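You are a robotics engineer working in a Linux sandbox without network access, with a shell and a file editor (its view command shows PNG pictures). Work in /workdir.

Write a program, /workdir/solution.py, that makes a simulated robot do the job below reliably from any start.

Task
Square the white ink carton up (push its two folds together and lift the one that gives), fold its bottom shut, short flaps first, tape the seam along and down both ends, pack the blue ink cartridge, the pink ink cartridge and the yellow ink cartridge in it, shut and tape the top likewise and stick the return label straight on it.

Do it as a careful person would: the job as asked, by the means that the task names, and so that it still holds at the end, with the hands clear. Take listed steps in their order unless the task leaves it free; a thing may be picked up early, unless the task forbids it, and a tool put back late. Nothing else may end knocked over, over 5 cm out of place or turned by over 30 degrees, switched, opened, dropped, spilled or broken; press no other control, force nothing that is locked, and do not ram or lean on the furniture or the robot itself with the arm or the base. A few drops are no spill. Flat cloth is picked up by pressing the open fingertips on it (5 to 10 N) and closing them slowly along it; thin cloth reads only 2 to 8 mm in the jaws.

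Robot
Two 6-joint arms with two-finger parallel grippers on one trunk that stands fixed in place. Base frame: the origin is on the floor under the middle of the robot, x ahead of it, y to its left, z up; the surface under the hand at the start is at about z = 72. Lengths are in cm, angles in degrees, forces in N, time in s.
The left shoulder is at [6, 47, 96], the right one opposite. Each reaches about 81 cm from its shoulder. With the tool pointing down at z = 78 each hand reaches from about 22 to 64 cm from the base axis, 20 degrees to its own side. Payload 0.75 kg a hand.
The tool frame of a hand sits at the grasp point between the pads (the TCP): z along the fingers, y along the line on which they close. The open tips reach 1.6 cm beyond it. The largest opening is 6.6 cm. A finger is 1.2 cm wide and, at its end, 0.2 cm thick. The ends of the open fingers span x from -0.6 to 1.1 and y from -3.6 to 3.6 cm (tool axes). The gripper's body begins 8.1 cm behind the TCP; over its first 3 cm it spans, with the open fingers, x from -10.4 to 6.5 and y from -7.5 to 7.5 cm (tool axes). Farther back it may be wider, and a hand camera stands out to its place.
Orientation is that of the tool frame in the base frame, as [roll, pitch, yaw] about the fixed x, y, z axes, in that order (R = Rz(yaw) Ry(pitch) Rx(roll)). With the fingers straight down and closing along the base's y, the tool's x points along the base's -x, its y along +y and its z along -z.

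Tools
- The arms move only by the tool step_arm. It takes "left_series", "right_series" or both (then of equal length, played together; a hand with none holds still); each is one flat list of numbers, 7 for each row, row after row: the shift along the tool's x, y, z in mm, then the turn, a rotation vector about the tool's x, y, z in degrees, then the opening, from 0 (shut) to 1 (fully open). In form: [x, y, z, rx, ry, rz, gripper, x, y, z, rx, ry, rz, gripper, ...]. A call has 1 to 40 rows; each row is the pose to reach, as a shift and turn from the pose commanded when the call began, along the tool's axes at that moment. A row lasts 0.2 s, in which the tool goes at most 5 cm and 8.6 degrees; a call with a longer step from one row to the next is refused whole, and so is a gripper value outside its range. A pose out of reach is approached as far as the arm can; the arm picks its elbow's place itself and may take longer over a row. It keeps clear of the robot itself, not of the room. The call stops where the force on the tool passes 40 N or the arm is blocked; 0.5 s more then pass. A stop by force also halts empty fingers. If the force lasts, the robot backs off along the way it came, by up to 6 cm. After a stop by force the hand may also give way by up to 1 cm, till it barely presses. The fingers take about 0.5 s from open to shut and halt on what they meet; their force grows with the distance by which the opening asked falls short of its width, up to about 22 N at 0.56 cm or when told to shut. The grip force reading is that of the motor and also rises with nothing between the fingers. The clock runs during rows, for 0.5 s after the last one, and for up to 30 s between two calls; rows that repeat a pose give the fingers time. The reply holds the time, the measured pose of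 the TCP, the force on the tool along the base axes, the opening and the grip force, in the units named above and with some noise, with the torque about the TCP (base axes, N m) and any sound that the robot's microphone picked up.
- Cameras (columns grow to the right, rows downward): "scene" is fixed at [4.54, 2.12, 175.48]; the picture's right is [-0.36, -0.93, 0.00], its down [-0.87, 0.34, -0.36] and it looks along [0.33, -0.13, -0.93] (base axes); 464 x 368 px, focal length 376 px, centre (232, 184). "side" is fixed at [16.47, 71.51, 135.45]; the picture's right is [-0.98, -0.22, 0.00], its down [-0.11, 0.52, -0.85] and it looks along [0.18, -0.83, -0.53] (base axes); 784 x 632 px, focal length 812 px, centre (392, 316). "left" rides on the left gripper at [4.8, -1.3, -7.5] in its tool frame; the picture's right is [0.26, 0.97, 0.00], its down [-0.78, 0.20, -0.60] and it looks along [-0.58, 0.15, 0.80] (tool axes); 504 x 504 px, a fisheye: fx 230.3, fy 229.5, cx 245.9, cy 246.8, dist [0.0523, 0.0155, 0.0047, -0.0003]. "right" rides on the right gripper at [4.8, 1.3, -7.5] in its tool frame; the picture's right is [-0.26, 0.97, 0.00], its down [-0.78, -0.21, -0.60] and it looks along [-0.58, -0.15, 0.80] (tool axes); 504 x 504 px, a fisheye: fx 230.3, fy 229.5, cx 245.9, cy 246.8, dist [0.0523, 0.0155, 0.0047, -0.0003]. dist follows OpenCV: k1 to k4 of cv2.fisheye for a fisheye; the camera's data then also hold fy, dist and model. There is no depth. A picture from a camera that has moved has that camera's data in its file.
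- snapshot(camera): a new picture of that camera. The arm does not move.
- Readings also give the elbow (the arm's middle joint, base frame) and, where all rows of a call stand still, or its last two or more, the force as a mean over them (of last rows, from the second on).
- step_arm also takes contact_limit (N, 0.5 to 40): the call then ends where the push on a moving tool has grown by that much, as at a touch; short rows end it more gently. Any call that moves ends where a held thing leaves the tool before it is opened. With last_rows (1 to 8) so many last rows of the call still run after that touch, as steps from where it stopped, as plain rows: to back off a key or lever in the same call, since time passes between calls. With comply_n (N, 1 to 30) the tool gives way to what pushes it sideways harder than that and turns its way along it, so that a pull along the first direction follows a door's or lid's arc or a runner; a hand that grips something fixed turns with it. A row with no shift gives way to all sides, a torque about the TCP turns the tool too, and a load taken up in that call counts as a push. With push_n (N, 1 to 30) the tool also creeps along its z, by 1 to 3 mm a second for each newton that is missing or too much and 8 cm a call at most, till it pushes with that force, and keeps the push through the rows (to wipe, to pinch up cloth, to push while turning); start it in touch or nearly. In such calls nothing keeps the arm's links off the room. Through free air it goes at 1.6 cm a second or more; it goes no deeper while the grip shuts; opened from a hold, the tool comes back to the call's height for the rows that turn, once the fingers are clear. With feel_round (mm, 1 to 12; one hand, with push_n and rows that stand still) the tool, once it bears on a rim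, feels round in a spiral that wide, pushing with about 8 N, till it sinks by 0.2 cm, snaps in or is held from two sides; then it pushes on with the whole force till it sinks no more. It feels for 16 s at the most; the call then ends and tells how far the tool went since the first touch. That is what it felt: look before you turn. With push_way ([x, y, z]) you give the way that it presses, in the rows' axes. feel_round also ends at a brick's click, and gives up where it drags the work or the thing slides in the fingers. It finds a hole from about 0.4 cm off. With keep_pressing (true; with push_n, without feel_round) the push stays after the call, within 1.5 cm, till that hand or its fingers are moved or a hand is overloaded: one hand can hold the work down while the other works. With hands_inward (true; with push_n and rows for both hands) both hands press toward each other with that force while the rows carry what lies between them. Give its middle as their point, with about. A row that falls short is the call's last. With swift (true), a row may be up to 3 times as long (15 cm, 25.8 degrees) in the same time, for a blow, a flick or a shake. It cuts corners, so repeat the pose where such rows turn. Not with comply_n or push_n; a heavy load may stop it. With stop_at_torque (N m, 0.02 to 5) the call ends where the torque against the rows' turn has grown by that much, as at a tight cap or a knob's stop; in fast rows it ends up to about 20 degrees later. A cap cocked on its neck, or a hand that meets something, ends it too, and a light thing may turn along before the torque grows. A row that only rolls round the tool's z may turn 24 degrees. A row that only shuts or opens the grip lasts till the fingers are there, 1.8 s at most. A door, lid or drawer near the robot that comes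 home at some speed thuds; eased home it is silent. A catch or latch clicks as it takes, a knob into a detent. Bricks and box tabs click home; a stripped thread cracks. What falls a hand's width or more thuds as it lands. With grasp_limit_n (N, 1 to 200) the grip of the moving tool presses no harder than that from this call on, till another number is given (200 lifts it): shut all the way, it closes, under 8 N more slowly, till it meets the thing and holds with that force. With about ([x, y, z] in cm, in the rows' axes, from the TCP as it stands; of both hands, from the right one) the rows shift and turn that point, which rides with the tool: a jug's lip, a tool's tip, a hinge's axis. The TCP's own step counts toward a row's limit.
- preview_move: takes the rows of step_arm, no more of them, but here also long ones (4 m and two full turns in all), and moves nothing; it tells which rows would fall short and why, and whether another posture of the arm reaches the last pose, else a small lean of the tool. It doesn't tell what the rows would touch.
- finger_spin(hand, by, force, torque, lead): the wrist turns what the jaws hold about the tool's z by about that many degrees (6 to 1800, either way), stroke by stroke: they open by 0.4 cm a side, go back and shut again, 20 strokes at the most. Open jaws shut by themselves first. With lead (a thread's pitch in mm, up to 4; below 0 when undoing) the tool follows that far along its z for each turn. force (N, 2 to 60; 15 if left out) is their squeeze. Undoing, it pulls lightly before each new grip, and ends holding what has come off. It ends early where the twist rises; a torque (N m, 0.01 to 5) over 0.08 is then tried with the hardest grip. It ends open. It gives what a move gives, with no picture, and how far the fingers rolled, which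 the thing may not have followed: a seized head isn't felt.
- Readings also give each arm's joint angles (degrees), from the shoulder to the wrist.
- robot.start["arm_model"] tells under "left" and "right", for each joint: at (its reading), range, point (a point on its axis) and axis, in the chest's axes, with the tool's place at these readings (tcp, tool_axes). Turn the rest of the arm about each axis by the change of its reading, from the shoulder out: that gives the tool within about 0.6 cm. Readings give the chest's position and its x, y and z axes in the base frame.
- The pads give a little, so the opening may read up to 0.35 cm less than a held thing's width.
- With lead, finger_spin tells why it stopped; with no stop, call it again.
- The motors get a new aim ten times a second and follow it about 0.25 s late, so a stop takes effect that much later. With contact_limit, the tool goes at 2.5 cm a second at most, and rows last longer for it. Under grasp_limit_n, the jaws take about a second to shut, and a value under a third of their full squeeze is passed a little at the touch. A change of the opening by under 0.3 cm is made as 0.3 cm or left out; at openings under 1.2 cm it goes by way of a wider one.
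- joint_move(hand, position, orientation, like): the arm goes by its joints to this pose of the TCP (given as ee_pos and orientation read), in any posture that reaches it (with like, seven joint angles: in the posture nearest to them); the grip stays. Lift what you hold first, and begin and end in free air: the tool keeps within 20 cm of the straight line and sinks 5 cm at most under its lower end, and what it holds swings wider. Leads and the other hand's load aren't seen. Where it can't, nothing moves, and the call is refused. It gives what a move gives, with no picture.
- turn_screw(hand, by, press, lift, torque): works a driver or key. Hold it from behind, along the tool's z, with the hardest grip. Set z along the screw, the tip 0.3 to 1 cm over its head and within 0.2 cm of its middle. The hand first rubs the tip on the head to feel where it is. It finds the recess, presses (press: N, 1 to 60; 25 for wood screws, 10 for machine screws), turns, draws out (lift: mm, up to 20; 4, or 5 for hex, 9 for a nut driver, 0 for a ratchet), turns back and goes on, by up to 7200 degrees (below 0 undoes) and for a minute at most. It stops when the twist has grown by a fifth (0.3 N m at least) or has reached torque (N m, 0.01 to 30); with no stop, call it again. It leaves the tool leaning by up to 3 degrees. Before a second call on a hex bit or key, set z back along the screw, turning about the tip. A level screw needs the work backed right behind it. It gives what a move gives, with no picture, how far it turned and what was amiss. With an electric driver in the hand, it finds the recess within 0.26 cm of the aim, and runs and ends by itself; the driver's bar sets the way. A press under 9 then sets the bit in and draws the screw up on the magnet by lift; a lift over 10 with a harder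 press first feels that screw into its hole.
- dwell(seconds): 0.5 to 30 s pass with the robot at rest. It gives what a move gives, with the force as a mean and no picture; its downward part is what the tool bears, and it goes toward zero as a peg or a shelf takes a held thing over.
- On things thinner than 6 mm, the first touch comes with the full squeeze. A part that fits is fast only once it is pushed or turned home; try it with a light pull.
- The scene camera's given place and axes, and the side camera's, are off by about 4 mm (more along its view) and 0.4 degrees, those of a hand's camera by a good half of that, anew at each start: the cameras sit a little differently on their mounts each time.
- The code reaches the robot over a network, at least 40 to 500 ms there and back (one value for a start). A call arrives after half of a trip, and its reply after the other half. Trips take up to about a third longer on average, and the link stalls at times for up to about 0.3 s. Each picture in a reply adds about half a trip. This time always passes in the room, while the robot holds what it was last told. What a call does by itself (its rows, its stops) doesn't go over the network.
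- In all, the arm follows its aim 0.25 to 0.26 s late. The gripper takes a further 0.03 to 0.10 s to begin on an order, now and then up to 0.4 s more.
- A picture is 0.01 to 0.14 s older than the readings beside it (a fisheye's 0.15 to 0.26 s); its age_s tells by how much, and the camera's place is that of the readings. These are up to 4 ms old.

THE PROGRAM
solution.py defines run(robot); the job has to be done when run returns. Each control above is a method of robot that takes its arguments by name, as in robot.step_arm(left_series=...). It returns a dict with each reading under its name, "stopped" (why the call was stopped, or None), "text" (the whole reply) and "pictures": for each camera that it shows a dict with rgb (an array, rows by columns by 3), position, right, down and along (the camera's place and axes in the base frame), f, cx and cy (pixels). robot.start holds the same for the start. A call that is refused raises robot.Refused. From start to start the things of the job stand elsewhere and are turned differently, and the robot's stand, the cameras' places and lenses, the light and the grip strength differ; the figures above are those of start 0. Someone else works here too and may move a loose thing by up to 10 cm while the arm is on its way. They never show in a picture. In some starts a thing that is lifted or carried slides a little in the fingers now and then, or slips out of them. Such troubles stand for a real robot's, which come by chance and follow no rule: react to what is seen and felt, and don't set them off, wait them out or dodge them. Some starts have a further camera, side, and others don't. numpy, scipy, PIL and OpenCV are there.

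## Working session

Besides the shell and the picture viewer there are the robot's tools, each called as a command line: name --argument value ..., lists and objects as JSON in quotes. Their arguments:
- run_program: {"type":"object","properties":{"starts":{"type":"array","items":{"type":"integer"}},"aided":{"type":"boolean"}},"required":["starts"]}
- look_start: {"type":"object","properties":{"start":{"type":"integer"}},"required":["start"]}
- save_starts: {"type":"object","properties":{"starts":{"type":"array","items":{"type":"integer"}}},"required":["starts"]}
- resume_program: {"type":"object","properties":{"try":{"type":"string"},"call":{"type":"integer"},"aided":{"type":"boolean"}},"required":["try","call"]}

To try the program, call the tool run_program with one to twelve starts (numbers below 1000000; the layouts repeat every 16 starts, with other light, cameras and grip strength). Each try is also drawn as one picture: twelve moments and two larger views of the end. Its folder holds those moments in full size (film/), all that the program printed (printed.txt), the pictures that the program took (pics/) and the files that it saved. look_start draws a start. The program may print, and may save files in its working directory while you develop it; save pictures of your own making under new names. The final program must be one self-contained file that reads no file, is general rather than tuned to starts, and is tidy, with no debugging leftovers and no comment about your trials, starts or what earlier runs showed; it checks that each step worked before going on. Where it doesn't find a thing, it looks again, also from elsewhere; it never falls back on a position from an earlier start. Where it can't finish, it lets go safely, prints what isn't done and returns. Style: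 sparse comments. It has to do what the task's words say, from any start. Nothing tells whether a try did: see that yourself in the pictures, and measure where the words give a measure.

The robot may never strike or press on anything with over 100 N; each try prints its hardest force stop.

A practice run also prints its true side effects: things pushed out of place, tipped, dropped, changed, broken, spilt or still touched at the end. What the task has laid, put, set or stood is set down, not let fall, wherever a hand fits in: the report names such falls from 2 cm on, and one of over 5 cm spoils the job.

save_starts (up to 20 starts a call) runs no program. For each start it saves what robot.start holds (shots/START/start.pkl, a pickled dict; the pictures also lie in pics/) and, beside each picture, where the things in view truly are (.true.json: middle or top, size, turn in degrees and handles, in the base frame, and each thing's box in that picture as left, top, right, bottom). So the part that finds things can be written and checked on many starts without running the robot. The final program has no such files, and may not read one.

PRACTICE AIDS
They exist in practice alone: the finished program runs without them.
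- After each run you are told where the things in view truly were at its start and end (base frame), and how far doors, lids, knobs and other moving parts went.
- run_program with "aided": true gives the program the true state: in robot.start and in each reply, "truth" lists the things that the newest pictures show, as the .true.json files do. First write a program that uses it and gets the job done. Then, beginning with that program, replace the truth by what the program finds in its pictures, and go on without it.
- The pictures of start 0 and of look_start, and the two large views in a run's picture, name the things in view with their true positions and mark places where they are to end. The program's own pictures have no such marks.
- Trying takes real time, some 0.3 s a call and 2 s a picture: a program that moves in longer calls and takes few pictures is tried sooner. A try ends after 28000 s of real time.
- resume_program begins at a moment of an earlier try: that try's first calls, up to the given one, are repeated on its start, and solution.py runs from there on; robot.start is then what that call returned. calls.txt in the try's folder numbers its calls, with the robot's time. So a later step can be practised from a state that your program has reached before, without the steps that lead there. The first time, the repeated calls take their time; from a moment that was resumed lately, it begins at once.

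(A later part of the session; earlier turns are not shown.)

```bash
cd /workdir; cat dev/job.py
```

```text
def on_flap(hinge, angle, radius, off=0.35, along=0.):
    return apply(hinge, rot(Y, -angle) @ [off, along, radius])


def both(function):
    return {hand: function(hand) for hand in HANDS}


def series(stages):
    return both(lambda hand: [stage[hand] for stage in stages])


def clear_way(rig, flat):
    """Frames through which the flat carton can slide to where the hands can open it."""
    rim, finger = apply(inverse(flat.frame), box_points(flat.box(), 2)), box_points(span([-5, -32, 3], [-0.5, -26, 5]), 2)
    lack = lambda frame, points, room: max(0, room - min(clearance(apply(frame, points), box) for box in rig.boxes('carton')))
    frames = lambda x, y, yaw, first: [flat.frame, shifted(flat.frame, first * Y), placed(x, y, TABLE, yaw)]

    def dislike(x, y, yaw, first):
        A, B, C = frames(x, y, yaw, first)
        crowded = 3 * max(lack(blend(B, C, s), rim, 1.5) for s in np.linspace(0.15, 1, 6)) + lack(C, rim, 2.5) + lack(C, finger, 1)
        return crowded + (2 * abs(x - CLEAR[0]) + abs(y - CLEAR[1]) / 2 + abs(yaw - CLEAR[2]) / 3 + abs(first) / 2) / 4

    return frames(*min(itertools.product((48, 48.5), range(0, 11), range(-9, 7, 3), (0, 2, -2)), key=lambda place: dislike(*place)))


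def draw(rig, flat, way):
    """Slides the flat carton with a hand pressing on either end."""

    def path(hand, y, height):
        def pressing(*orientation):
            tool = lambda frame, z: frame @ tip_pose([-1, y, height + z], toward(*orientation))
            return {hand: [tool(way[0], 9), *[tool(frame, 0) for frame in way], tool(way[-1], 9)]}

        return pressing(*choose(rig, itertools.product(range(0, 360, 20), (5, 14), (0, 180)), pressing, rig.room('carton'), 0.5)[0])[hand]

    paths = {'left': path('left', 8, 0.8), 'right': path('right', -22.5, 1.1)}
    to = lambda *numbers: both(lambda hand: [paths[hand][k] for k in numbers])
    approach(rig, flat, 0.5, **paths)
    rig.go(**to(1), speed=1.2, hold=0)
    rig.go(**to(1), push=both(lambda hand: -5 * Z), hold=1)
    rig.go(**to(2, 3), speed=0.8, turn=2, hold=2)
    trace(rig, 'drawn')
    rig.go(**to(3), push=both(lambda hand: 0 * Z), hold=0)
    rig.go(**to(4), hold=0)
    rig.things['carton'] = Flat(*way[-1][:2, 3], heading(way[-1][:3, 0]))


def squeeze(rig, flat):
    """Pins the lower layer by its flap's jutting edge, pushes the right fold toward the left one and lifts it with a finger's pad."""
    level, shove = (0.72, 0.5, 0.95)[rig.count['squeezes'] % 3], 0.7

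    def lifter(lean, roll):
        places = [(2, 1.3, 12, 20), (2, 1.3, 2, 20), (2, 1.3, 0, 20), (2, -0.1, 0, 20), (10, -0.2, 0, 22), (24, -0.3, 0, 25), (45, -0.3, -0.4, 28),
                  (70, 0, -0.9, 28), (95, 0, -1.2, 28), (40, 3, 8, 25)]
        return {'right': [flat.frame @ tip_pose(flat.rise(skew) + [shove - 3.5, -11.1 - out, up - 0.65], rot(Y, -lean) @ toward(90, tilt, roll),
                                                TIP - 3.3 * sin(roll) * Y) for skew, out, up, tilt in places]}

    def pin(*orientation):
        places = [(-1.2, 10), (-1.2, 2.5), (-1.2, level), (shove, level), (shove + 0.4, 0.45), (-1, 10)]
        return {'left': [flat.frame @ tip_pose([x - LENGTH, -0.5, z], toward(*orientation)) for x, z in places]}

    option, cost = choose(rig, itertools.product((0, 10, 20), (90, -90)), lifter, rig.room('carton'), 1, dislike=lambda lean, roll: lean / 50)
    right = lifter(*option)['right']
    boxes = [*rig.room('carton'), span([shove - LENGTH, -12, 0], [LENGTH, 13, 16], flat.frame), *hand_boxes(right[3]), *hand_boxes(right[8])]
    option, more = choose(rig, itertools.product(range(-20, 11, 5), (44, 45, 46, 47), (90, -90)), pin, boxes, spared=3, margin=1,
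                          dislike=lambda azimuth, tilt, roll: abs(azimuth) / 50)
    left = pin(*option)['left']
    if max(cost, more) > 1.6 and max(np.divide(gap(flat.frame, (way := clear_way(rig, flat))[-1]), [1, 4])) > 1:
        return draw(rig, flat, way)
    rig.swing(left=left, right=right, grip={'left': 0, 'right': 1})
    confirm(rig, flat)
    rig.count['squeezes'] += 1
    rig.go(left=left[1], right=right[1], speed=1.5)
    rig.learn(*HANDS)
    rig.go(left=left[2:4], speed=0.5, hold=0)
    rig.go(left=left[4], speed=0.1, push={'left': -10 * Z}, hold=1)
    trace(rig, 'pinned', 'side scene left')
    rig.go(right=right[2:4], speed=0.5, hold=0)
    rig.go(right=right[3], push={'right': 3 * flat.frame[:3, 1]}, hold=1)
    trace(rig, 'touch')
    rig.go(right=right[4:6], speed=0.5, hold=0)
    trace(rig, 'a24', 'side scene')
    rig.go(right=right[6:9], push={'right': flat.frame[:3, 1]}, speed=0.8, hold=8)
    trace(rig, 'a95', 'side scene')
    rig.go(right=[right[7], right[6], right[9]], push={'right': 0 * Z}, speed=1.2, hold=0)
    rig.go(left=left[5], push={'left': 0 * Z}, speed=1.5, hold=0)
    rig.things['carton'] = flat.at([*flat.numbers[:3], 38])


def stand(rig, flat):
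    """Lifts the half open carton by its upper flap and stands it on end."""
    depth = 3.5
    pinch = flat.rise() * [0, 0.5, 1] + [depth - LENGTH, 0, -0.15]
    start = apply(flat.frame, pinch)

    def stages(slant, dip, roll, turn):
        tool = lambda p, pitch, frame=flat.frame: tip_pose(p, frame[:3, :3] @ rot(Y, pitch) @ toward(slant, 90, roll))
        height = lambda pitch: (2 * LENGTH - depth) * sin(pitch) + pinch[2] * (cos(pitch) - 1)
        end = placed(SPOT[0], -5, TABLE + 2 * LENGTH - depth, turn)
        hang = apply(end, [5.5, 0, 2.5])
        return {'right': [tool(start + 9 * Z - 6 * flat.frame[:3, 0], dip), tool(start + 0.5 * Z - 6 * flat.frame[:3, 0], dip),
                          tool(start, dip), tool(start + [0.5, 0, 0.6 * height(dip)], dip),
                          tool(start + [0.8, 0, height(dip) + 1.2], dip), tool([start[0] + 1, start[1], hang[2] - 2], dip + 10),
                          tool((start + hang) / 2 * [1, 1, 0] + (hang[2] + 1.5) * Z, 60, blend(flat.frame, end, 0.5)),
                          tool(hang, 90, end), tool(hang - 3.1 * Z, 90, end), tool(hang + 4 * Z, 90, end)]}

    option, _ = choose(rig, itertools.product(range(-10, 51, 10), (10, 15, 20, 26, 32), (90, -90), range(-20, 31, 10)), stages, rig.room('carton'), 0.9,
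                       dislike=lambda slant, dip, roll, turn: abs(slant) / 100 + dip / 50 + abs(20 - turn) / 50)
    path = stages(*option)['right']
    approach(rig, flat, 0.9, right=path)
    rig.go(right=path[1:3], speed=1, hold=1)
    trace(rig, 'astride', 'side scene')
    rig.go(right=path[3], speed=0.6, grip={'right': 0.3}, ease=True, hold=0)
    rig.go(right=path[4], speed=0.6, grip={'right': 0}, ease=True)
    trace(rig, 'pinched', 'side scene')
    rig.go(right=path[5:8], speed=1.5, turn=4)
    rig.learn('right')
    trace(rig, 'hang', 'side scene')
    rig.go(right=path[8], speed=0.5)
    trace(rig, 'down')
    rig.jaws(right=0.5)
    rig.go(right=path[9], hold=0)
    rig.things['carton'] = Carton('down', SPOT[0], -5, 90 + option[3], 45)


def corner_grips(frame, diagonal, skew, depth, tilt, slant=0, roll=0, back=0.):
    """Both hands with their open jaws astride opposite upright edges, so far below the frame."""
    half = (skew if diagonal > 0 else 180 - skew) / 2
    edge = placed(*HALF[0] * X + diagonal * HALF[1] * rot(Z, skew) @ X - depth * Z, diagonal * half)
    point = [CARD / 2 / sin(half) - 3.3 * cos(half) * cos(slant), 3.3 * sin(half)**2 / cos(half) * sin(slant), 0]
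    grip = edge @ tip_pose(point + (back + 0.55 * cos(tilt)) * rot(Z, slant) @ X, toward(180 + slant, tilt, roll))
    return both(lambda hand: frame @ FACING[hand] @ grip)


def diagonal_heading(diagonal, skew=90):
    return heading(HALF[0] * X + diagonal * HALF[1] * rot(Z, skew) @ X)


def overbend(rig, carton):
    """Pushes two upright edges toward each other, past square, so that the walls spring back to square."""
    diagonal = 1 if carton.skew < 91 else -1
    angle = 171 - carton.skew if diagonal < 0 else min(152, rig.count['bent'] + 1.5 * (91 - carton.skew)) if rig.count['bent'] else 137
    skews = [*np.linspace(carton.skew, angle, 5), (angle + 90) / 2, 90 - 4 * diagonal]
    opening = lambda skew: min(1, sin((skew if diagonal > 0 else 180 - skew) / 2))
    line = carton.yaw + diagonal_heading(diagonal, carton.skew)

    def stages(tilt, slant):
        grips = lambda skew, back=0: corner_grips(placed(*carton.frame[:3, 3], line - diagonal_heading(diagonal, skew)),
                                                  diagonal, skew, 4.5, tilt, slant, back=back)
        return series([grips(carton.skew, 6), *map(grips, skews), grips(skews[-1], 5)])

    option, _ = choose(rig, itertools.product((55, 65, 75), (0, -10, 10, -20, 20)), stages, rig.room('carton'), 0.8,
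                       dislike=lambda tilt, slant: abs(slant) / 20)
    path = stages(*option)
    approach(rig, carton, opening(carton.skew) + 0.1, **path)
    for k, skew in enumerate(skews, 1):
        rig.go(**both(lambda hand: path[hand][k]), grip=both(lambda hand: opening(skew)), ease=True, speed=0.7, turn=3, hold=7 * (k == 5))
        trace(rig, 'skew%d' % skew)
    rig.go(**both(lambda hand: path[hand][-1]), hold=0)
    rig.count['bent'] = max(angle, rig.count['bent'])
    rig.things['carton'] = carton.at([*carton.middle, line - diagonal_heading(diagonal), 90])


def square_up(rig):
    carton = find(rig, rig.things['carton'], Flat(*SPOT, 0, 35))
    if isinstance(carton, Carton):
        return abs(carton.skew - 91) < 4.5 or overbend(rig, carton)
    return stand(rig, carton) if carton.skew > 24 else squeeze(rig, carton)


def flip(rig, carton):
    """Turns the carton over about a diagonal, clamped between both hands."""
    depth, line = 4.75, carton.yaw + diagonal_heading(-1, carton.skew)
    start = carton.frame @ pose(-depth * Z)

    def frames(x, y, sense, way):
        turned = lambda part, z: pose([x, y, z], rot(rot(Z, way) @ X, 180 * sense * part) @ rot(Z, way - line) @ start[:3, :3])
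        return [turned(0, start[2, 3]), *[turned(part, np.interp(part, [0, 0.6, 1], [90.5, 91.5, 80])) for part in np.linspace(0, 1, 9)], turned(1, 77.3)]

    def stages(tilt, *place):
        tilts = [tilt, *(90 + (tilt - 90) * np.cos(np.linspace(0, math.pi, 9))), 180 - tilt]
        grips = lambda frame, tilt, back=0: corner_grips(frame, -1, carton.skew, 0, tilt, roll=180, back=back)
        way = frames(*place)
        return series([grips(start, tilt, 6), grips(start, tilt), *map(grips, way, tilts), grips(way[-1], tilts[-1], 4)])

    option, _ = choose(rig, itertools.product((55, 62, 70), (40, 43), (-7, -4, -1), (1, -1), (80, 90, 100)), stages, rig.room('carton'), 0.7,
                       dislike=lambda tilt, x, y, sense, way: (70 - tilt) / 30 + abs(y + 4) / 20 + (100 - way) / 100)
    path = stages(*option)
    part = lambda first, last: both(lambda hand: path[hand][first:last])
    clamp = lambda way, force: {'left': -force * rot(Z, way) @ X, 'right': force * rot(Z, way) @ X}
    approach(rig, carton, 0.7, **path)
    rig.go(**part(1, 2), speed=1, hold=0)
    rig.go(**part(1, 2), push=clamp(line, 10), hold=1)
    rig.go(**part(2, 3), push=clamp(option[-1], 11), speed=1.2, turn=3, hold=1)
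    trace(rig, 'clamped')
    rig.go(**part(3, 4), speed=1, hold=1)
    trace(rig, 'up', 'side scene')
    rig.go(**part(4, 12), speed=1.5, turn=5, hold=1)
    trace(rig, 'over', 'side scene')
    rig.go(**part(12, 13), speed=0.6, hold=1)
    trace(rig, 'down')
    rig.go(**part(12, 13), push=clamp(0, 0), hold=1)
    rig.go(**part(13, 14), speed=1.5, hold=0)
    end = frames(*option[1:])[-1]
    rig.things['carton'] = Carton('up', *end[:2, 3], heading(end[:3, 0]), 180 - carton.skew)


def turn_over(rig):
    carton = find(rig, rig.things['carton'], Carton('down', *SPOT, 120, 90, 90, 90, 90, 90))
    return carton.way == 'up' or flip(rig, carton)


def astray(carton, slack=1.):
    return np.linalg.norm(carton.middle - SPOT) > 2 * slack or abs(carton.yaw - WORK_YAW) > 6 * slack


def steer(rig, carton):
    """Turns and slides the carton toward the working place by its edges."""
    turn = WORK_YAW - carton.yaw

    def stages(diagonal, part, tilt, slant):
        end = carton.at([*SPOT, carton.yaw + part * turn]).frame
        grips = lambda frame, back=0: corner_grips(frame, diagonal, carton.skew, 2.5, tilt, slant, back=back)
        return series([grips(carton.frame, 4), *[grips(blend(carton.frame, end, s)) for s in np.linspace(0, 1, 4)], grips(end, 4)])

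    tilts = (60, 70) if min(carton.bent.values()) < -20 else (40, 50, 60)
    option, _ = choose(rig, itertools.product((1, -1), np.linspace(0, 1, 21), tilts, (0, -20, 20)), stages, rig.room('carton'), 0.7,
                       dislike=lambda diagonal, part, tilt, slant: abs(turn) * (1 - part) / 5 + abs(slant) / 80)
    path = stages(*option)
    approach(rig, carton, sin((carton.skew if option[0] > 0 else 180 - carton.skew) / 2), **path)
    rig.go(**both(lambda hand: path[hand][1]), speed=1, hold=1)
    rig.go(**both(lambda hand: path[hand][2:-1]), speed=1.2, turn=3, hold=1)
    trace(rig, 'steered')
    rig.go(**both(lambda hand: path[hand][-1]), hold=1)
    rig.things['carton'] = carton.at([*SPOT, carton.yaw + option[1] * turn])


def fingertip(rig, hand, points, boxes, allowed, spared=2.4):
    """Poses that lead shut fingertips along some points."""
    shifts = np.array([pose(point) for point in points])

    def along(*orientation):
        return {hand: shifts @ tip_pose([0, 0, 0], toward(*orientation))}

    option, _ = choose(rig, [o for o in ORIENTATIONS if allowed(toward(*o)[:, 2])], along, boxes, spared=spared,
                       dislike=lambda azimuth, tilt, roll: tilt / 200)
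    return list(along(*option)[hand])


def splay(rig, carton, kind):
    """Bends a pair of flaps outward to make room for the hand."""
    angle = {'long': 75, 'short': 90}[kind]

    def path(hand):
        points = [on_flap(carton.hinge(hand, kind), a, 6, -0.4) for a in np.linspace(35, -angle, 5)]
        boxes = [*rig.room('carton'), carton.beyond(hand, kind), carton.box(flaps=False), *carton.flaps(OTHER[kind])]
        return fingertip(rig, hand, [points[0] + 5 * Z, *points, points[-1] + 4 * Z, points[-1] + 10 * Z], boxes, lambda z: z[2] < -0.9)

    paths = both(path)
    approach(rig, carton, 0, **paths)
    rig.go(**both(lambda hand: paths[hand][1:-2]), speed=1.2)
    rig.wait(6)
    rig.go(**both(lambda hand: paths[hand][-2:]), speed=1.5)
    carton.bend(**{kind: -0.5 * angle})
    trace(rig, 'splayed')


def fold(rig, carton, kind, hands, angle):
    """Pushes flaps over with the fingertips, which stay on them."""

    def path(hand):
        hinge, start = carton.hinge(hand, kind), min(0, carton.bent[hand, kind])
        along = -3.2 * (kind == 'short' and hand == 'right')
        points = [on_flap(hinge, a, r, along=along) for a, r in ((start - 22, 10), (start - 22, 8.5), *[(a, 5.5) for a in np.linspace(start - 10, angle, 6)])]
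        boxes = [*rig.room('carton'), carton.box(flaps=False), *carton.flaps('long' if kind == 'short' else None)]
        boxes += [carton.beyond(hand, kind)] if len(hands) > 1 else hand_boxes(rig.arms[OTHER[hand]].goal)
< truncated lines 280-312 >
...de, shut]}, grip={hand: 1})
    rig.learn(hand)
    rig.go(**{hand: astride}, speed=1.2, push={hand: -4 * Z}, hold=1)
    rig.go(**{hand: shut}, speed=0.3, grip={hand: 0.26}, ease=True)
    trace(rig, 'creased', 'side scene')
    rig.wait(6)
    rig.go(**{hand: loose}, speed=0.8, grip={hand: 0.4}, push={hand: 0 * Z}, hold=1)
    rig.go(**{hand: clear}, hold=1)
    trace(rig, 'sprung')


def shut(rig, carton):
    """Short flaps first: the left one is creased and the right one held down, till a long flap traps them."""
    fold(rig, carton, 'short', HANDS, 102)
    rig.wait(2)
    withdraw(rig, carton, 'short', ['left'])
    crease(rig, carton, 'left')
    rig.save('creased')
    fold(rig, carton, 'long', ['left'], 92)
    rig.go(left=rig.left.goal, push={'left': -8 * Z}, hold=1)
    trace(rig, 'pressed')
    rig.go(right=shifted(rig.right.goal, 10 * Z))
    trace(rig, 'unpinned')
    fold(rig, carton, 'long', ['right'], 95)
    rig.wait(6)
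    withdraw(rig, carton, 'long', HANDS)
    carton.bend(long=60)
    trace(rig, 'shut', 'side scene')


def close(rig):
    carton = find(rig, rig.things['carton'])
    if min(carton.bent.values()) > 35:
        return True
    return steer(rig, carton) if astray(carton, 1 if carton.way == 'down' else 2) else shut(rig, carton)


def check_hold(rig, width):
    if abs(rig.right.opening - width) > 0.8:
        raise Again(f'the {rig.held} is not in the hand')


def pack(rig, carton, cartridge, slot):
    """Stands a cartridge across the carton, clear of the right short flap's swing."""
    arm = rig.right
    place = carton.frame @ pose([slot, 0, (0.35 if abs(slot) < 2.2 else 0.8) + CARTRIDGE[2] - RIM['up']])

    def stages(side, tilt, lean, shift, turned):
        grip = tip_pose([0, shift, 0.6], toward(side, tilt))
        pick, put = cartridge.frame @ pose(R=rot(Y, lean)) @ grip, place @ pose(R=rot(Z, turned)) @ grip
        return {'right': [shifted(pick, 9 * Z), pick, shifted(put, 17 * Z), put]}

    option, _ = choose(rig, itertools.product((90, -90), range(-15, 21, 5), (0, -8, 8), (0, -1, 1), (0, 180)), stages,
                       rig.room('carton', cartridge.name, *packed(rig)) + carton.cover(), 0.65, spared=0, margin=1,
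                       dislike=lambda side, tilt, lean, shift, turned: abs(tilt) / 100 + abs(lean) / 20 + abs(shift) / 5)
    over, pick, above, put = path = stages(*option)['right']
    approach(rig, cartridge, 0.8, 'right', right=path)
    rig.go(right=pick, speed=1.2)
    rig.jaws(right=0, options={'grasp_limit_n': 14})
    rig.held, arm.cargo = cartridge.name, apply(inverse(pick), box_points(cartridge.box(), 3))
    trace(rig, 'gripped')
    rig.go(right=over, speed=1.5)
    check_hold(rig, 2.9)
    rig.swing(right=[above, put])
    rig.go(right=shifted(put, 7 * Z), speed=2)
    rig.learn('right')
    check_hold(rig, 2.9)
    rig.go(right=put, speed=1)
    trace(rig, 'put', 'scene side')
    rig.things[rig.held] = cartridge.at([*place[:2, 3], carton.yaw])
    rig.held, arm.cargo = None, NOTHING
    rig.jaws(right=0.56)
    rig.go(right=above, speed=2, options={'grasp_limit_n': 200})


def packed(rig):
    inside = lambda thing: (np.abs(apply(inverse(rig.things['carton'].frame), thing.frame[:3, 3])[:2]) < HALF).all()
    return [name for name in CARTRIDGES if inside(rig.things[name])]


def fill(rig):
    carton = find(rig, rig.things['carton'])
    left_out = [rig.things[name] for name in CARTRIDGES if name not in packed(rig)]
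    upright = [kind for kind in ('long', 'short') if max(carton.bent[hand, kind] for hand in HANDS) > -20]
    if not left_out:
        return all([rig.things.pop(name) for name in CARTRIDGES])
    if astray(carton, 1 if len(upright) == 2 else 2.5):
        return steer(rig, carton)
    if upright:
        return splay(rig, carton, upright[0])
    cartridge = min(left_out, key=lambda thing: thing.numbers[0])
    return pack(rig, carton, cartridge if cartridge.view is carton.view else find(rig, cartridge), 6 - 4 * len(left_out))


GUN_GRIP = pose([-19, 3.3, -0.9], np.diag([1., -1, -1]))
GUN_BODY = span([-16.3, -1.2, -2.9], [1.2, 11.3, 2.9])


def gun_path(rig, gun):
    """From lying to hanging: the head stays down while the handle, rising, tips in the jaws."""

    def stages(yaw, tilt):
        grip = gun.frame @ GUN_GRIP @ pose(R=rot(Y, -tilt) @ rot(Z, yaw))
        rise = lambda angle: shifted(grip, 19 * (sin(angle) * Z + (1 - cos(angle)) * gun.frame[:3, 0]))
        return {'right': [grip @ pose(-10 * Z), *map(rise, np.linspace(0, 42 - tilt, 3)), shifted(rise(42 - tilt), 9 * Z)]}

    option, _ = choose(rig, itertools.product(range(-10, 11, 2), (0, 10, 20, 30)), stages, rig.room('gun'), 0.7,
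                       dislike=lambda yaw, tilt: abs(yaw) / 10 - tilt / 100)
    return stages(*option)['right']


def take_gun(rig, gun):
    arm, path = rig.right, gun_path(rig, gun)
    approach(rig, gun, 0.8, 'right', right=path)
    rig.go(right=path[1], speed=1.2)
    rig.jaws(right=0)
    rig.held, rig.home = 'gun', rig.home or gun
    arm.load, arm.load_at = 5, np.array([5, -1.5, 4])
    rig.go(right=path[2:], speed=1.2)
    check_hold(rig, 2.1)
    hold = see_held_gun(rig)
    print('hold', rig.fitted, arm.opening)
    arm.load_at, arm.cargo = apply(hold, [-12, 5, 0]), apply(hold, box_points(GUN_BODY, 3))


def return_gun(rig):
    arm, path = rig.right, gun_path(rig, rig.home)[::-1]
    rig.swing(right=path)
    rig.go(right=path[1:-1], speed=1)
    rig.held, rig.things['gun'] = None, rig.home
    arm.load, arm.cargo, arm.point = 0, NOTHING, TIP
    rig.jaws(right=0.8)
    rig.go(right=path[-1], speed=2, hold=1)


class Seam:
    """Leads the gun's roller: x along the seam from the right end, z above the shut flaps."""

    def __init__(self, rig, carton):
        self.rig, self.frame = rig, shifted(carton.frame, 0.52 * Z)
        self.lead, self.fix, self.cant = np.zeros(3), np.zeros(3), 0.5
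        self.hold = see_held_gun(rig)
        rig.right.point = self.hold[:3, 3]

    def pose(self, x, z, lean):
        gun = pose(self.lead + [x, 0, z], rot(Y, lean) @ rot(X, self.cant) @ np.column_stack([-Z, -X, Y]))
        return self.frame @ gun @ inverse(self.hold)

    def sight(self):
        check_hold(self.rig, 2.1)
        hold = see_held_gun(self.rig)
        self.fix = see_roller(self.rig, hold)
        self.hold = hold @ pose(self.fix)

    def roll(self, *way, push=(0, 0), within=0.8):
        """Goes some way and makes up for what the roller then lacks; tells whether tape was heard to run."""
        x, z, lean = way[-1]
        free = np.array([abs(push[0]) <= abs(push[1]), 1, abs(push[1]) <= abs(push[0])])
        for _ in range(3):
            self.rig.go(right=[self.pose(*place) for place in way], push={'right': self.frame[:3, :3] @ [push[0], 0, push[1]]}, speed=0.6, hold=2)
            check_hold(self.rig, 2.1)
            gun = inverse(self.frame) @ self.rig.right.at @ see_held_gun(self.rig) @ pose(self.fix)
            lack = ([x, 0, z] - gun[:3, 3]) * free
            self.cant -= max(0, math.degrees(math.asin(gun[1, 0])) - 2.5)
            self.lead = np.clip(self.lead + 0.8 * lack, -2.5, 2.5)
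            seam_report(self, (x, z, lean), push, gun)
            if np.linalg.norm(lack) < within and abs(lack[1]) < 0.55:
                break
            way = way[-1:]
        return self.rig.heard('rip') > 0

    def press(self, x, z, lean):
        """Presses on an end wall till the tape takes; gives that force."""
        self.rig.heard('rip')
        for force in range(6, 14, 2):
            if self.roll((x, z, lean), push=(-np.sign(x) * force, 0), within=1):
                break
        return force


def tape(rig, carton, gun):
    """The left hand holds the flaps down, first astride the seam and then beside it, while the right one runs the gun."""
    top, end = shifted(carton.frame, 0.52 * Z), HALF[0] + CARD / 2 + ROLLER
    middle = lambda z: top @ tip_pose([5, 0, z], toward(180, 40))
    side = lambda z: top @ tip_pose([4, -5.6, z], toward(123, 40, -90))
    approach(rig, carton, 1, left=[middle(9), middle(0), side(0)])
    rig.go(left=middle(0.2), speed=1, hold=1)
    rig.go(left=middle(0.2), push={'left': -14 * Z}, hold=1)
    trace(rig, 'held', 'side scene')
    take_gun(rig, gun)
    rig.save('gun')
    seam = Seam(rig, carton)
    carton.bend(short=90, long=90)
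    rig.swing(right=[seam.pose(*place) for place in ((-9, 7, -15), (-end, -4, -15), (0, ROLLER, 15), (end, 0, 54), (end, -5, 56))], speed=2.5)
    rig.go(right=seam.pose(-7, 3, -15), speed=1, hold=2)
    rig.learn('right')
    seam.sight()
    seam.roll((-end - 1.5, 3, -15), (-end - 1.2, -4, -15), within=0.5)
    force = seam.press(-end, -4, -15)
    seam.roll((-end, -0.8, -15), push=(force + 1, 2))
    seam.roll((-end - 0.4, -0.2, -15), (-end - 0.2, 2, -12))
    seam.roll((-10.6, 2, -8))
    force, silent = 8, 0
    for x in np.linspace(-10.6, 10.4, 9):
        silent = 0 if seam.roll((x, ROLLER, np.interp(x, [-10, 10], [-8, 28])), push=(2, -force), within=0.7 if x > 10 else 2) else silent + 1
        force = min(12, force + 2 * (silent > 1))
        if -4 < x < -2:
            rig.go(left=middle(4), push={'left': 0 * Z}, hold=0)
            rig.go(left=[side(3), side(0.2)], grip={'left': 0}, ease=True, speed=1.5, hold=1)
            rig.go(left=side(0.2), push={'left': -14 * Z}, hold=1)
    seam.roll((10.8, 1.9, 32), (end + 0.6, 1, 56), within=1)
    seam.roll((end + 0.9, -1.9, 56), within=0.6)
    force = seam.press(end, -1.9, 56)
    seam.roll((end, -5.1, 56), push=(-force - 1, -2))
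    trace(rig, 'leg', 'side scene')
    for lean in (42, 34, 26):
        seam.roll((end, -5.1, lean), push=(-6, 0), within=2)
        if rig.heard('snap'):
            break
    rig.go(right=[seam.pose(end + 3, -5, 40), seam.pose(end + 3.5, 6, 40)], push={'right': 0 * Z}, speed=1.5, hold=1)
    rig.go(left=side(9), push={'left': 0 * Z}, hold=1)
    trace(rig, 'taped', 'side scene')
    return_gun(rig)


def bare(carton, xs, ys):
    """How much of some places on the shut carton shows no tape."""
    places = apply(carton.frame, np.dstack(np.meshgrid(xs, ys, 0.52)))
    return carton.view.camera.sample(places, carton.view.pale).mean()


def seal(rig):
    carton = find(rig, rig.things['carton'])
    print('  bare', bare(carton, np.linspace(-10, 10, 21), [-0.8, 0.8]))
    if carton.marks and bare(carton, np.linspace(-10, 10, 21), [-0.8, 0.8]) < 0.4:
        return True
    gun = rig.things['gun']
    return steer(rig, carton) if astray(carton) else tape(rig, carton, gun if gun.view is carton.view else find(rig, gun))


HANGING = 10.3


def stick(rig, carton, label):
    """Peels the label off by its free end, lands the other end first and lays it down from there."""
    place = carton.frame @ placed(0, -2.8, 0.52, 180)

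    def picking(roll, dip):
        pinch = label.frame @ tip_pose([1.1 - LABEL[0], 0, 0], toward(0, 90 - dip, roll))
        raised = shifted(pinch, label.frame[:3, :3] @ [-3, 0, 9])
        return {'left': [shifted(pinch, -5 * label.frame[:3, 0]), pinch, pinch @ pose(-2 * Z), raised, shifted(raised, 7 * Z),
                         laying(roll, 38, 7), laying(roll, 7)]}

    def laying(roll, angle, above=0.):
        return place @ tip_pose([LABEL[0] - HANGING * cos(angle), 0, HANGING * sin(angle) + above], toward(0, 65, roll))

    (roll, dip), _ = choose(rig, itertools.product((90, -90), (15, 20, 25, 30)), picking, rig.room('label', 'carton'), 0.4,
                            dislike=lambda roll, dip: abs(dip - 22) / 50)
    path = picking(roll, dip)['left']
    approach(rig, label, 0.45, left=path)
    rig.go(left=path[1], speed=1, hold=1)
    rig.jaws(left=0)
    trace(rig, 'pinched', 'side scene')
    rig.go(left=path[2:5], speed=1, hold=0)
    rig.go(left=path[5], speed=2, hold=0)
    rig.go(left=laying(roll, 38, 2), speed=1)
    rig.learn('left')
    trace(rig, 'over', 'side scene')
    rig.go(left=[laying(roll, 38, -0.6), *[laying(roll, angle) for angle in (28, 20, 12)]], speed=0.5, hold=1)
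    trace(rig, 'laid', 'side scene')

    def pressing(tilt, turn):
        return {'right': [place @ tip_pose([x, 0, z], toward(180, tilt, turn)) for x, z in ((5, 6), (5, 0), (-5, 0))]}

    option, _ = choose(rig, itertools.product((10, 20, 30, 40), (0, 180)), pressing, rig.room('carton'), 0.6)
    over = lambda x, z: place @ tip_pose([x, 0, z], toward(180, *option))

    def dab(x):
        rig.go(right=[over(x, 1.2), over(x, 0)], push={'right': 0 * Z}, speed=0.8, hold=0)
        rig.go(right=over(x, 0), push={'right': -6 * Z}, hold=1)

    rig.swing(right=pressing(*option)['right'], grip={'right': 0.65})
    rig.learn('right')
    for x in (5, 3.5, 2, 0.5):
        dab(x)
        if x > 1:
            rig.go(right=over(x, 1.2), push={'right': 0 * Z}, hold=0)
    rig.go(left=laying(roll, 7), speed=0.6, hold=0)
    rig.jaws(left=0.25)
    rig.go(left=shifted(laying(roll, 7), place[:3, :3] @ [-3, 0, 0.8]), speed=0.5, hold=0)
    rig.go(left=shifted(laying(roll, 7), place[:3, :3] @ [-10, 0, 7]), speed=1.5, hold=0)
    trace(rig, 'let go', 'side scene')
    for x in (0.5, -1, -2.4, -3.8, -5.1):
        if x < 0:
            dab(x)
        rig.go(right=over(x, 1.2), push={'right': 0 * Z}, hold=0)
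    rig.go(right=over(-5, 9), hold=0)
    trace(rig, 'labelled', 'side scene')


def label_it(rig):
    carton, label = find(rig, rig.things['carton']), rig.things['label']
    print('  bare', bare(carton, np.linspace(-4, 4, 9), [-1, 0]))
    if bare(carton, np.linspace(-4, 4, 9), [-1, 0]) > 0.7 and label.view is not carton.view:
        return True
    return steer(rig, carton) if astray(carton, 2) else stick(rig, carton, label if label.view is carton.view else find(rig, label))


def recover(rig):
    """Eases off, lets go of what is left between the fingers and rises."""
    for arm in rig.arms.values():
        arm.load, arm.cargo, arm.point = 0, NOTHING, TIP
    rig.go(**both(lambda hand: rig.arms[hand].aim), push=both(lambda hand: 0 * Z), grip={'right': 0.8} if rig.held else None, options={'grasp_limit_n': 200})
    rig.held = None
    rig.go(**both(lambda hand: shifted(rig.arms[hand].goal, np.clip(100 - rig.arms[hand].tip[2], 0, 6) * Z)), hold=0)


def persist(rig, step, rounds):
    """Each round of a step begins with a look, and either finds the step done or takes it further."""
    for _ in range(rounds):
        try:
            if step(rig):
                return
        except Again as why:
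            print(f'Again: {why}.')
            recover(rig)
        rig.save('round')
    raise Failed('it does not work out')


STEPS = [('find the things', survey, 1), ('square the carton up', square_up, 14), ('fold its bottom shut', close, 9), ('tape its bottom', seal, 7),
         ('turn it over', turn_over, 5), ('pack the cartridges', fill, 16), ('fold its top shut', close, 7), ('tape its top', seal, 7),
         ('stick the label on', label_it, 6)]
```

```bash
cd /workdir; sed -n 272,318p dev/job.py; cat dev/things.py
```

```text
    """Pushes flaps over with the fingertips, which stay on them."""

    def path(hand):
        hinge, start = carton.hinge(hand, kind), min(0, carton.bent[hand, kind])
        along = -3.2 * (kind == 'short' and hand == 'right')
        points = [on_flap(hinge, a, r, along=along) for a, r in ((start - 22, 10), (start - 22, 8.5), *[(a, 5.5) for a in np.linspace(start - 10, angle, 6)])]
        boxes = [*rig.room('carton'), carton.box(flaps=False), *carton.flaps('long' if kind == 'short' else None)]
        boxes += [carton.beyond(hand, kind)] if len(hands) > 1 else hand_boxes(rig.arms[OTHER[hand]].goal)
        return fingertip(rig, hand, [points[0] + 5 * Z, *points[1:]], boxes, lambda z: z @ hinge[:3, 0] < (0.55 if start < -20 else 0.2) * z[2])

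    paths = {hand: path(hand) for hand in hands}
    rig.swing(**paths, grip={hand: 0 for hand in hands})
    rig.learn(*hands)
    if kind == 'short':
        confirm(rig, carton)
    rig.go(**{hand: paths[hand][1:5] for hand in hands}, speed=1.2)
    trace(rig, 'half')
    rig.go(**{hand: paths[hand][5:] for hand in hands}, speed=1.2)
    trace(rig, 'folded', 'side scene')
    carton.bent.update({(hand, kind): 75 for hand in hands})


def withdraw(rig, carton, kind, hands):
    """Lets folded flaps come up gently."""
    path = lambda hand: [tip_pose(on_flap(carton.hinge(hand, kind), a, r), rig.arms[hand].goal[:3, :3]) for a, r in ((60, 6), (35, 7.5), (20, 13))]
    rig.go(**{hand: path(hand) for hand in hands}, push={hand: 0 * Z for hand in hands}, speed=1.5, hold=1)


def crease(rig, carton, hand):
    """Pinches a short flap against its wall, so that it stays down."""
    hinge = carton.hinge(hand, 'short')

    def stages(azimuth, tilt, along):
        places = ((2.2, 9), (2.2, -2.7), (0.5, -2.7), (0.7, 0), (0.7, 10))
        return {hand: [hinge @ tip_pose([-inside, along, z], toward(azimuth, tilt)) for inside, z in places]}

    options = itertools.product([side + turn for side in (90, -90) for turn in (-20, -10, 0, 10, 20)], (0, 8, 16), (-2, -1, 0, 1, 2))
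    option, _ = choose(rig, options, stages, [*rig.room('carton'), *carton.flaps('long'), *hand_boxes(rig.arms[OTHER[hand]].goal)], 1,
                       dislike=lambda azimuth, tilt, along: abs(abs(azimuth) - 90) / 100 + abs(along) / 20)
    above, astride, shut, loose, clear = stages(*option)[hand]
    rig.swing(**{hand: [above, astride, shut]}, grip={hand: 1})
    rig.learn(hand)
    rig.go(**{hand: astride}, speed=1.2, push={hand: -4 * Z}, hold=1)
    rig.go(**{hand: shut}, speed=0.3, grip={hand: 0.26}, ease=True)
    trace(rig, 'creased', 'side scene')
    rig.wait(6)
    rig.go(**{hand: loose}, speed=0.8, grip={hand: 0.4}, push={hand: 0 * Z}, hold=1)


HALF, CARD, FLAP, LENGTH = np.array([11.15, 7.68]), 0.35, 7.5, 12.55
RIM = {'down': 17.4, 'up': 9.95}
SPOT, WORK_YAW, CLEAR = np.array([42., -9]), 143, (48.5, 6, 0)
OTHER = {'left': 'right', 'right': 'left', 'short': 'long', 'long': 'short'}
FACING = {'left': np.eye(4), 'right': pose(R=rot(Z, 180))}
ORIENTATIONS = [(azimuth, tilt, roll) for azimuth in range(0, 360, 20) for tilt in (0, 12, 24, 36, 48, 60)
                for roll in range(0, 360, 30) if tilt or not roll]
KINDS, WIDTH = ('short', 'long'), {'short': HALF[1], 'long': HALF[0]}
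CARTRIDGE, LABEL = np.array([1.5, 4.5, 2.6]), np.array([5.7, 3.8])
COLOURS = ('blue', 'pink', 'yellow')
CARTRIDGES = [colour + ' cartridge' for colour in COLOURS]


class Failed(Exception):
    pass


    """A step is to be begun anew."""


class Thing:
    """Something that stands or lies on the table, placed by x, y, yaw and perhaps further numbers."""
    height, spread, yaws, marks, view = TABLE, [3, 3, 8], range(0, 360, 15), 0, None

    def __init__(self, x, y, yaw):
        self.numbers, self.frame = np.array([x, y, yaw]), placed(x, y, self.height, yaw)

    def at(self, numbers):
        return type(self)(*numbers)

    def box(self):
        return self.frame @ self.body[0], self.body[1]

    def solids(self):
        return [corners(self.box())]

    def cover(self):
        return [self.box()]

    def seen(self, view):
        return view.pale

    def guesses(self):
        return [self.numbers]

    def found(self, rig, view, wide=False):
        """The thing as a view shows it, near this place or anywhere; None if it doesn't."""
        known = view.free(rig, [box for name in set(self.hiders) & set(rig.things) - {self.name, rig.held} for box in rig.things[name].cover()])
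        starts = [[*x[:2], yaw, *x[3:]] for x in self.guesses() for yaw in (self.yaws if wide else x[2] + np.array([0, -10, 10]))]
        seen = closed(self.seen(view) * known, view.pixels(self.marks / 2))
        area, quality, x = view.locate(seen, known, lambda x: self.at(x).solids(), starts, self.spread, 45 if wide else 12)
        thing = self.at(x)
        thing.view, thing.area = view, area
        thing.quality = rig.fitted = quality  #D
        return thing if quality > 0.5 else None


class Leaflet(Thing):
    name, yaws, hiders = 'leaflet', range(-30, 31, 15), ()
    body = span([0, -21.1, 0], [0.3, 21.1, 29.7], pose(R=rot(Y, 30)))


class Label(Thing):
    """The label on its feeder, x from its free end into the feeder."""
    name, height, yaws, marks, hiders = 'label', 79.5, range(-60, 61, 15), 2, ('leaflet', 'carton')
    body = span([-5.7, -6, -7.5], [8.6, 6, 0])

    def at(self, numbers):
        return Label(*numbers[:2], wrap(numbers[2], 180))

    def solids(self):
        return [corners(span([*-LABEL, 0], [*LABEL, 0], self.frame))]

    def seen(self, view):
        return view.pale * ramp(view.bright, 0.55, 0.85)


class Gun(Thing):
    """The lying tape gun; its frame is in the roller, x away from the handle."""
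    name, height, hiders = 'gun', 74.9, ('leaflet', 'carton')
    body = span([-29.5, -1.2, -2.9], [1.2, 11.3, 2.9])

    def solids(self):
        return [apply(self.frame, part) for part in GUN_BLUE]

    def cover(self):
        return [span([-29.4, 2, -1.5], [-15, 8, 1.5], self.frame), span([-15.5, 1, -2.6], [-5.5, 11, 2.6], self.frame), span([-6, -1, -2.6], [1, 4, 2.6], self.frame)]

    def seen(self, view):
        return view.tints['blue']


class Cartridge(Thing):
    height, yaws, marks, body = TABLE + CARTRIDGE[2], range(0, 180, 20), 0.8, span(-CARTRIDGE, CARTRIDGE)
    hiders = ('leaflet', 'label', 'carton', 'gun', *CARTRIDGES)

    def __init__(self, colour, *numbers):
        super().__init__(*numbers)
        self.colour, self.name = colour, colour + ' cartridge'

    def at(self, numbers):
        return Cartridge(self.colour, *numbers)

    def seen(self, view):
        own = view.tints[self.colour]
        rest = np.maximum(view.pale, ramp(-view.bright, -0.36, -0.26)) * (1 + own - sum(view.tints.values()))
        return np.maximum(own, rest * grown(blur(own, 1) > 0.4, view.pixels(3)))


class Flat(Thing):
    """The lying carton: its frame is under the middle of the wall that stays on the table, x along the folds."""
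    name, spread, yaws, hiders = 'carton', [3, 3, 8, 12], range(-45, 46, 9), ('leaflet', 'label', 'gun', *CARTRIDGES)

    def __init__(self, x, y, yaw, skew=2.):
        super().__init__(x, y, yaw)
        self.numbers, self.skew = np.array([x, y, yaw, skew]), abs(skew)

    def rise(self, skew=None):
        return np.array([0, -15 * cos(skew or self.skew), 0.35 + 15 * sin(skew or self.skew)])

    def box(self):
        return span([-LENGTH, self.rise()[1] - 11.2, 0], [LENGTH, 11.2, self.rise()[2] + CARD], self.frame)

    def solids(self):
        wall = corners(span([-LENGTH, -11.1, 0], [LENGTH, 11.1, CARD]))
        return [apply(self.frame, np.vstack([wall, wall + self.rise()]))]

    def guesses(self):
        return [[*self.numbers[:3], skew] for skew in (self.skew, 2, 35)]


class Carton(Thing):
    """The standing carton: its frame lies level with the short flaps' hinges, x toward the left hand's end."""
    name, yaws, hiders = 'carton', range(10, 190, 6), Flat.hiders

    def __init__(self, way, x, y, yaw, skew=90., *angles):
        self.way, self.middle, self.yaw, self.skew = way, np.array([x, y]), wrap(yaw - 100, 180) + 100, skew
        self.frame = placed(x, y, TABLE + RIM[way], self.yaw)
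        self.bent = dict(zip(itertools.product(HANDS, KINDS), angles or [0] * 4))

    @property
    def numbers(self):
        return np.array([*self.middle, self.yaw, self.skew, *self.bent.values()])

    @property
    def spread(self):
        return [3, 3, 8, 10 if self.way == 'down' else 3, *[0.1 if angle > 89 else 12 for angle in self.bent.values()]]

    @property
    def marks(self):
        return 10 * (min(self.bent.values()) > 89)

    def at(self, numbers):
        return Carton(self.way, *numbers, *self.numbers[len(numbers):])

    def bend(self, **angles):
        self.bent.update({(hand, kind): angle for hand in HANDS for kind, angle in angles.items()})

    def hinge(self, hand, kind):
        """A flap's frame: x out of the carton, y along the hinge."""
        if kind == 'short':
            return self.frame @ FACING[hand] @ placed(HALF[0], 0, 0, self.skew - 90)
        side = -1 if self.yaw > 90 else 1
        return self.frame @ FACING[hand] @ placed(side * HALF[1] * cos(self.skew), side * HALF[1] * sin(self.skew), 0.4, side * 90)

    def flaps(self, *kinds):
        return [span([-CARD / 2, -WIDTH[kind], 0], [CARD / 2, WIDTH[kind], FLAP], self.hinge(hand, kind) @ pose(R=rot(Y, -angle)))
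                for (hand, kind), angle in self.bent.items() if kind in kinds]

    def cover(self):
        walls = [span([-CARD / 2, -WIDTH[kind], -RIM[self.way]], [CARD / 2, WIDTH[kind], 0], self.hinge(hand, kind)) for hand, kind in self.bent]
        return walls + self.flaps(*KINDS)

    def solids(self):
        parts = [corners(box) for box in self.cover()]
        return parts + [np.vstack(parts[:4])] * (self.way == 'up')

    def box(self, flaps=True):
        out = 0.3 + flaps * FLAP * sin(-min(0, *self.bent.values()))
        above = flaps * (1 + FLAP * cos(min(90, *map(abs, self.bent.values()))))
        half = HALF * [1, sin(self.skew)] + [HALF[1] * abs(cos(self.skew)) + out, out]
        return span([*-half, -RIM[self.way]], [*half, above], self.frame)

    def beyond(self, hand, kind):
        """The other hand's half of the room."""
        return span([-40, -40, -20], [-WIDTH[OTHER[kind]] - 0.7, 40, 40], self.hinge(hand, kind))

    def guesses(self):
        return [self.numbers + np.eye(8)[3] * self.spread[3] * more for more in (0, -1, 1, -2, 2)]


LOOKOUTS = [np.array([waist, -8, 92, 0, 88, roll]) for waist, roll in ((20, 0), (45, 90), (0, -90))]


def views(rig):
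    """Views of the table: with the arms out of the way, then from the hands."""
    rig.swing(**PARKED)
    yield View(rig.picture('scene'))
    for angles in LOOKOUTS:
        rig.swing(**{hand: angles * MIRROR[hand] for hand in HANDS})
        yield from (View(rig.picture(hand)) for hand in HANDS)


def find(rig, *guesses):
    """Looks for a thing, which may be as any of the guesses has it, and notes where the others are now."""
    name = guesses[0].name
    rig.things[name] = guesses[0]
    for view in views(rig):
        for wide in (False, True):
            if fits := [thing for guess in guesses if (thing := guess.found(rig, view, wide))]:
                rig.things[name] = thing = max(fits, key=lambda thing: thing.area)
                for other in rig.things.values() if view.camera.name == 'scene' else ():
                    rig.things[other.name] = other is not thing and other.found(rig, view) or other
                report(rig, 'find', thing, guesses[0], wide)  #D
                return thing
            print('  !! not found', name, view.camera.name, wide, rig.fitted)  #D
    raise Failed(f'the {name} is not to be seen')


def apart(a, b):
    return np.linalg.norm(a.numbers[:2] - b.numbers[:2]) > 1.3 or abs(wrap(a.numbers[2] - b.numbers[2], 180)) > 8


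def confirm(rig, thing, camera='scene'):
    """Makes sure that a thing was not moved while the hands were on their way."""
    doubted, rig.doubted = rig.doubted, None
    if not doubted or doubted.name != thing.name or apart(doubted, thing):
        seen = thing.found(rig, View(rig.picture(camera)))
        report(rig, 'confirm', seen, thing, camera)  #D
        if not seen or apart(seen, thing):
            rig.doubted, rig.things[thing.name] = thing, seen or thing
            raise Again(f'the {thing.name} has moved')


def approach(rig, thing, opening, camera='scene', **paths):
    rig.swing(**paths, grip={hand: opening for hand in paths})
    rig.learn(*paths)
    confirm(rig, thing, camera)


def survey(rig):
    if not (calibrate(rig) or calibrate(rig)):
        raise Failed('the arms and cameras do not agree')
    view = next(views(rig))
    rig.table, middle = see_table(view), (45, 0, 0)
    for guess in (Leaflet(95, 0, 0), Flat(*middle), Label(50, 30, 0), Gun(60, -40, 0), *[Cartridge(colour, 45, -25, 0) for colour in COLOURS]):
        rig.things[guess.name] = guess.found(rig, view, wide=True) or find(rig, guess)
        report(rig, 'survey', rig.things[guess.name], guess, '')  #D
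    return True
```

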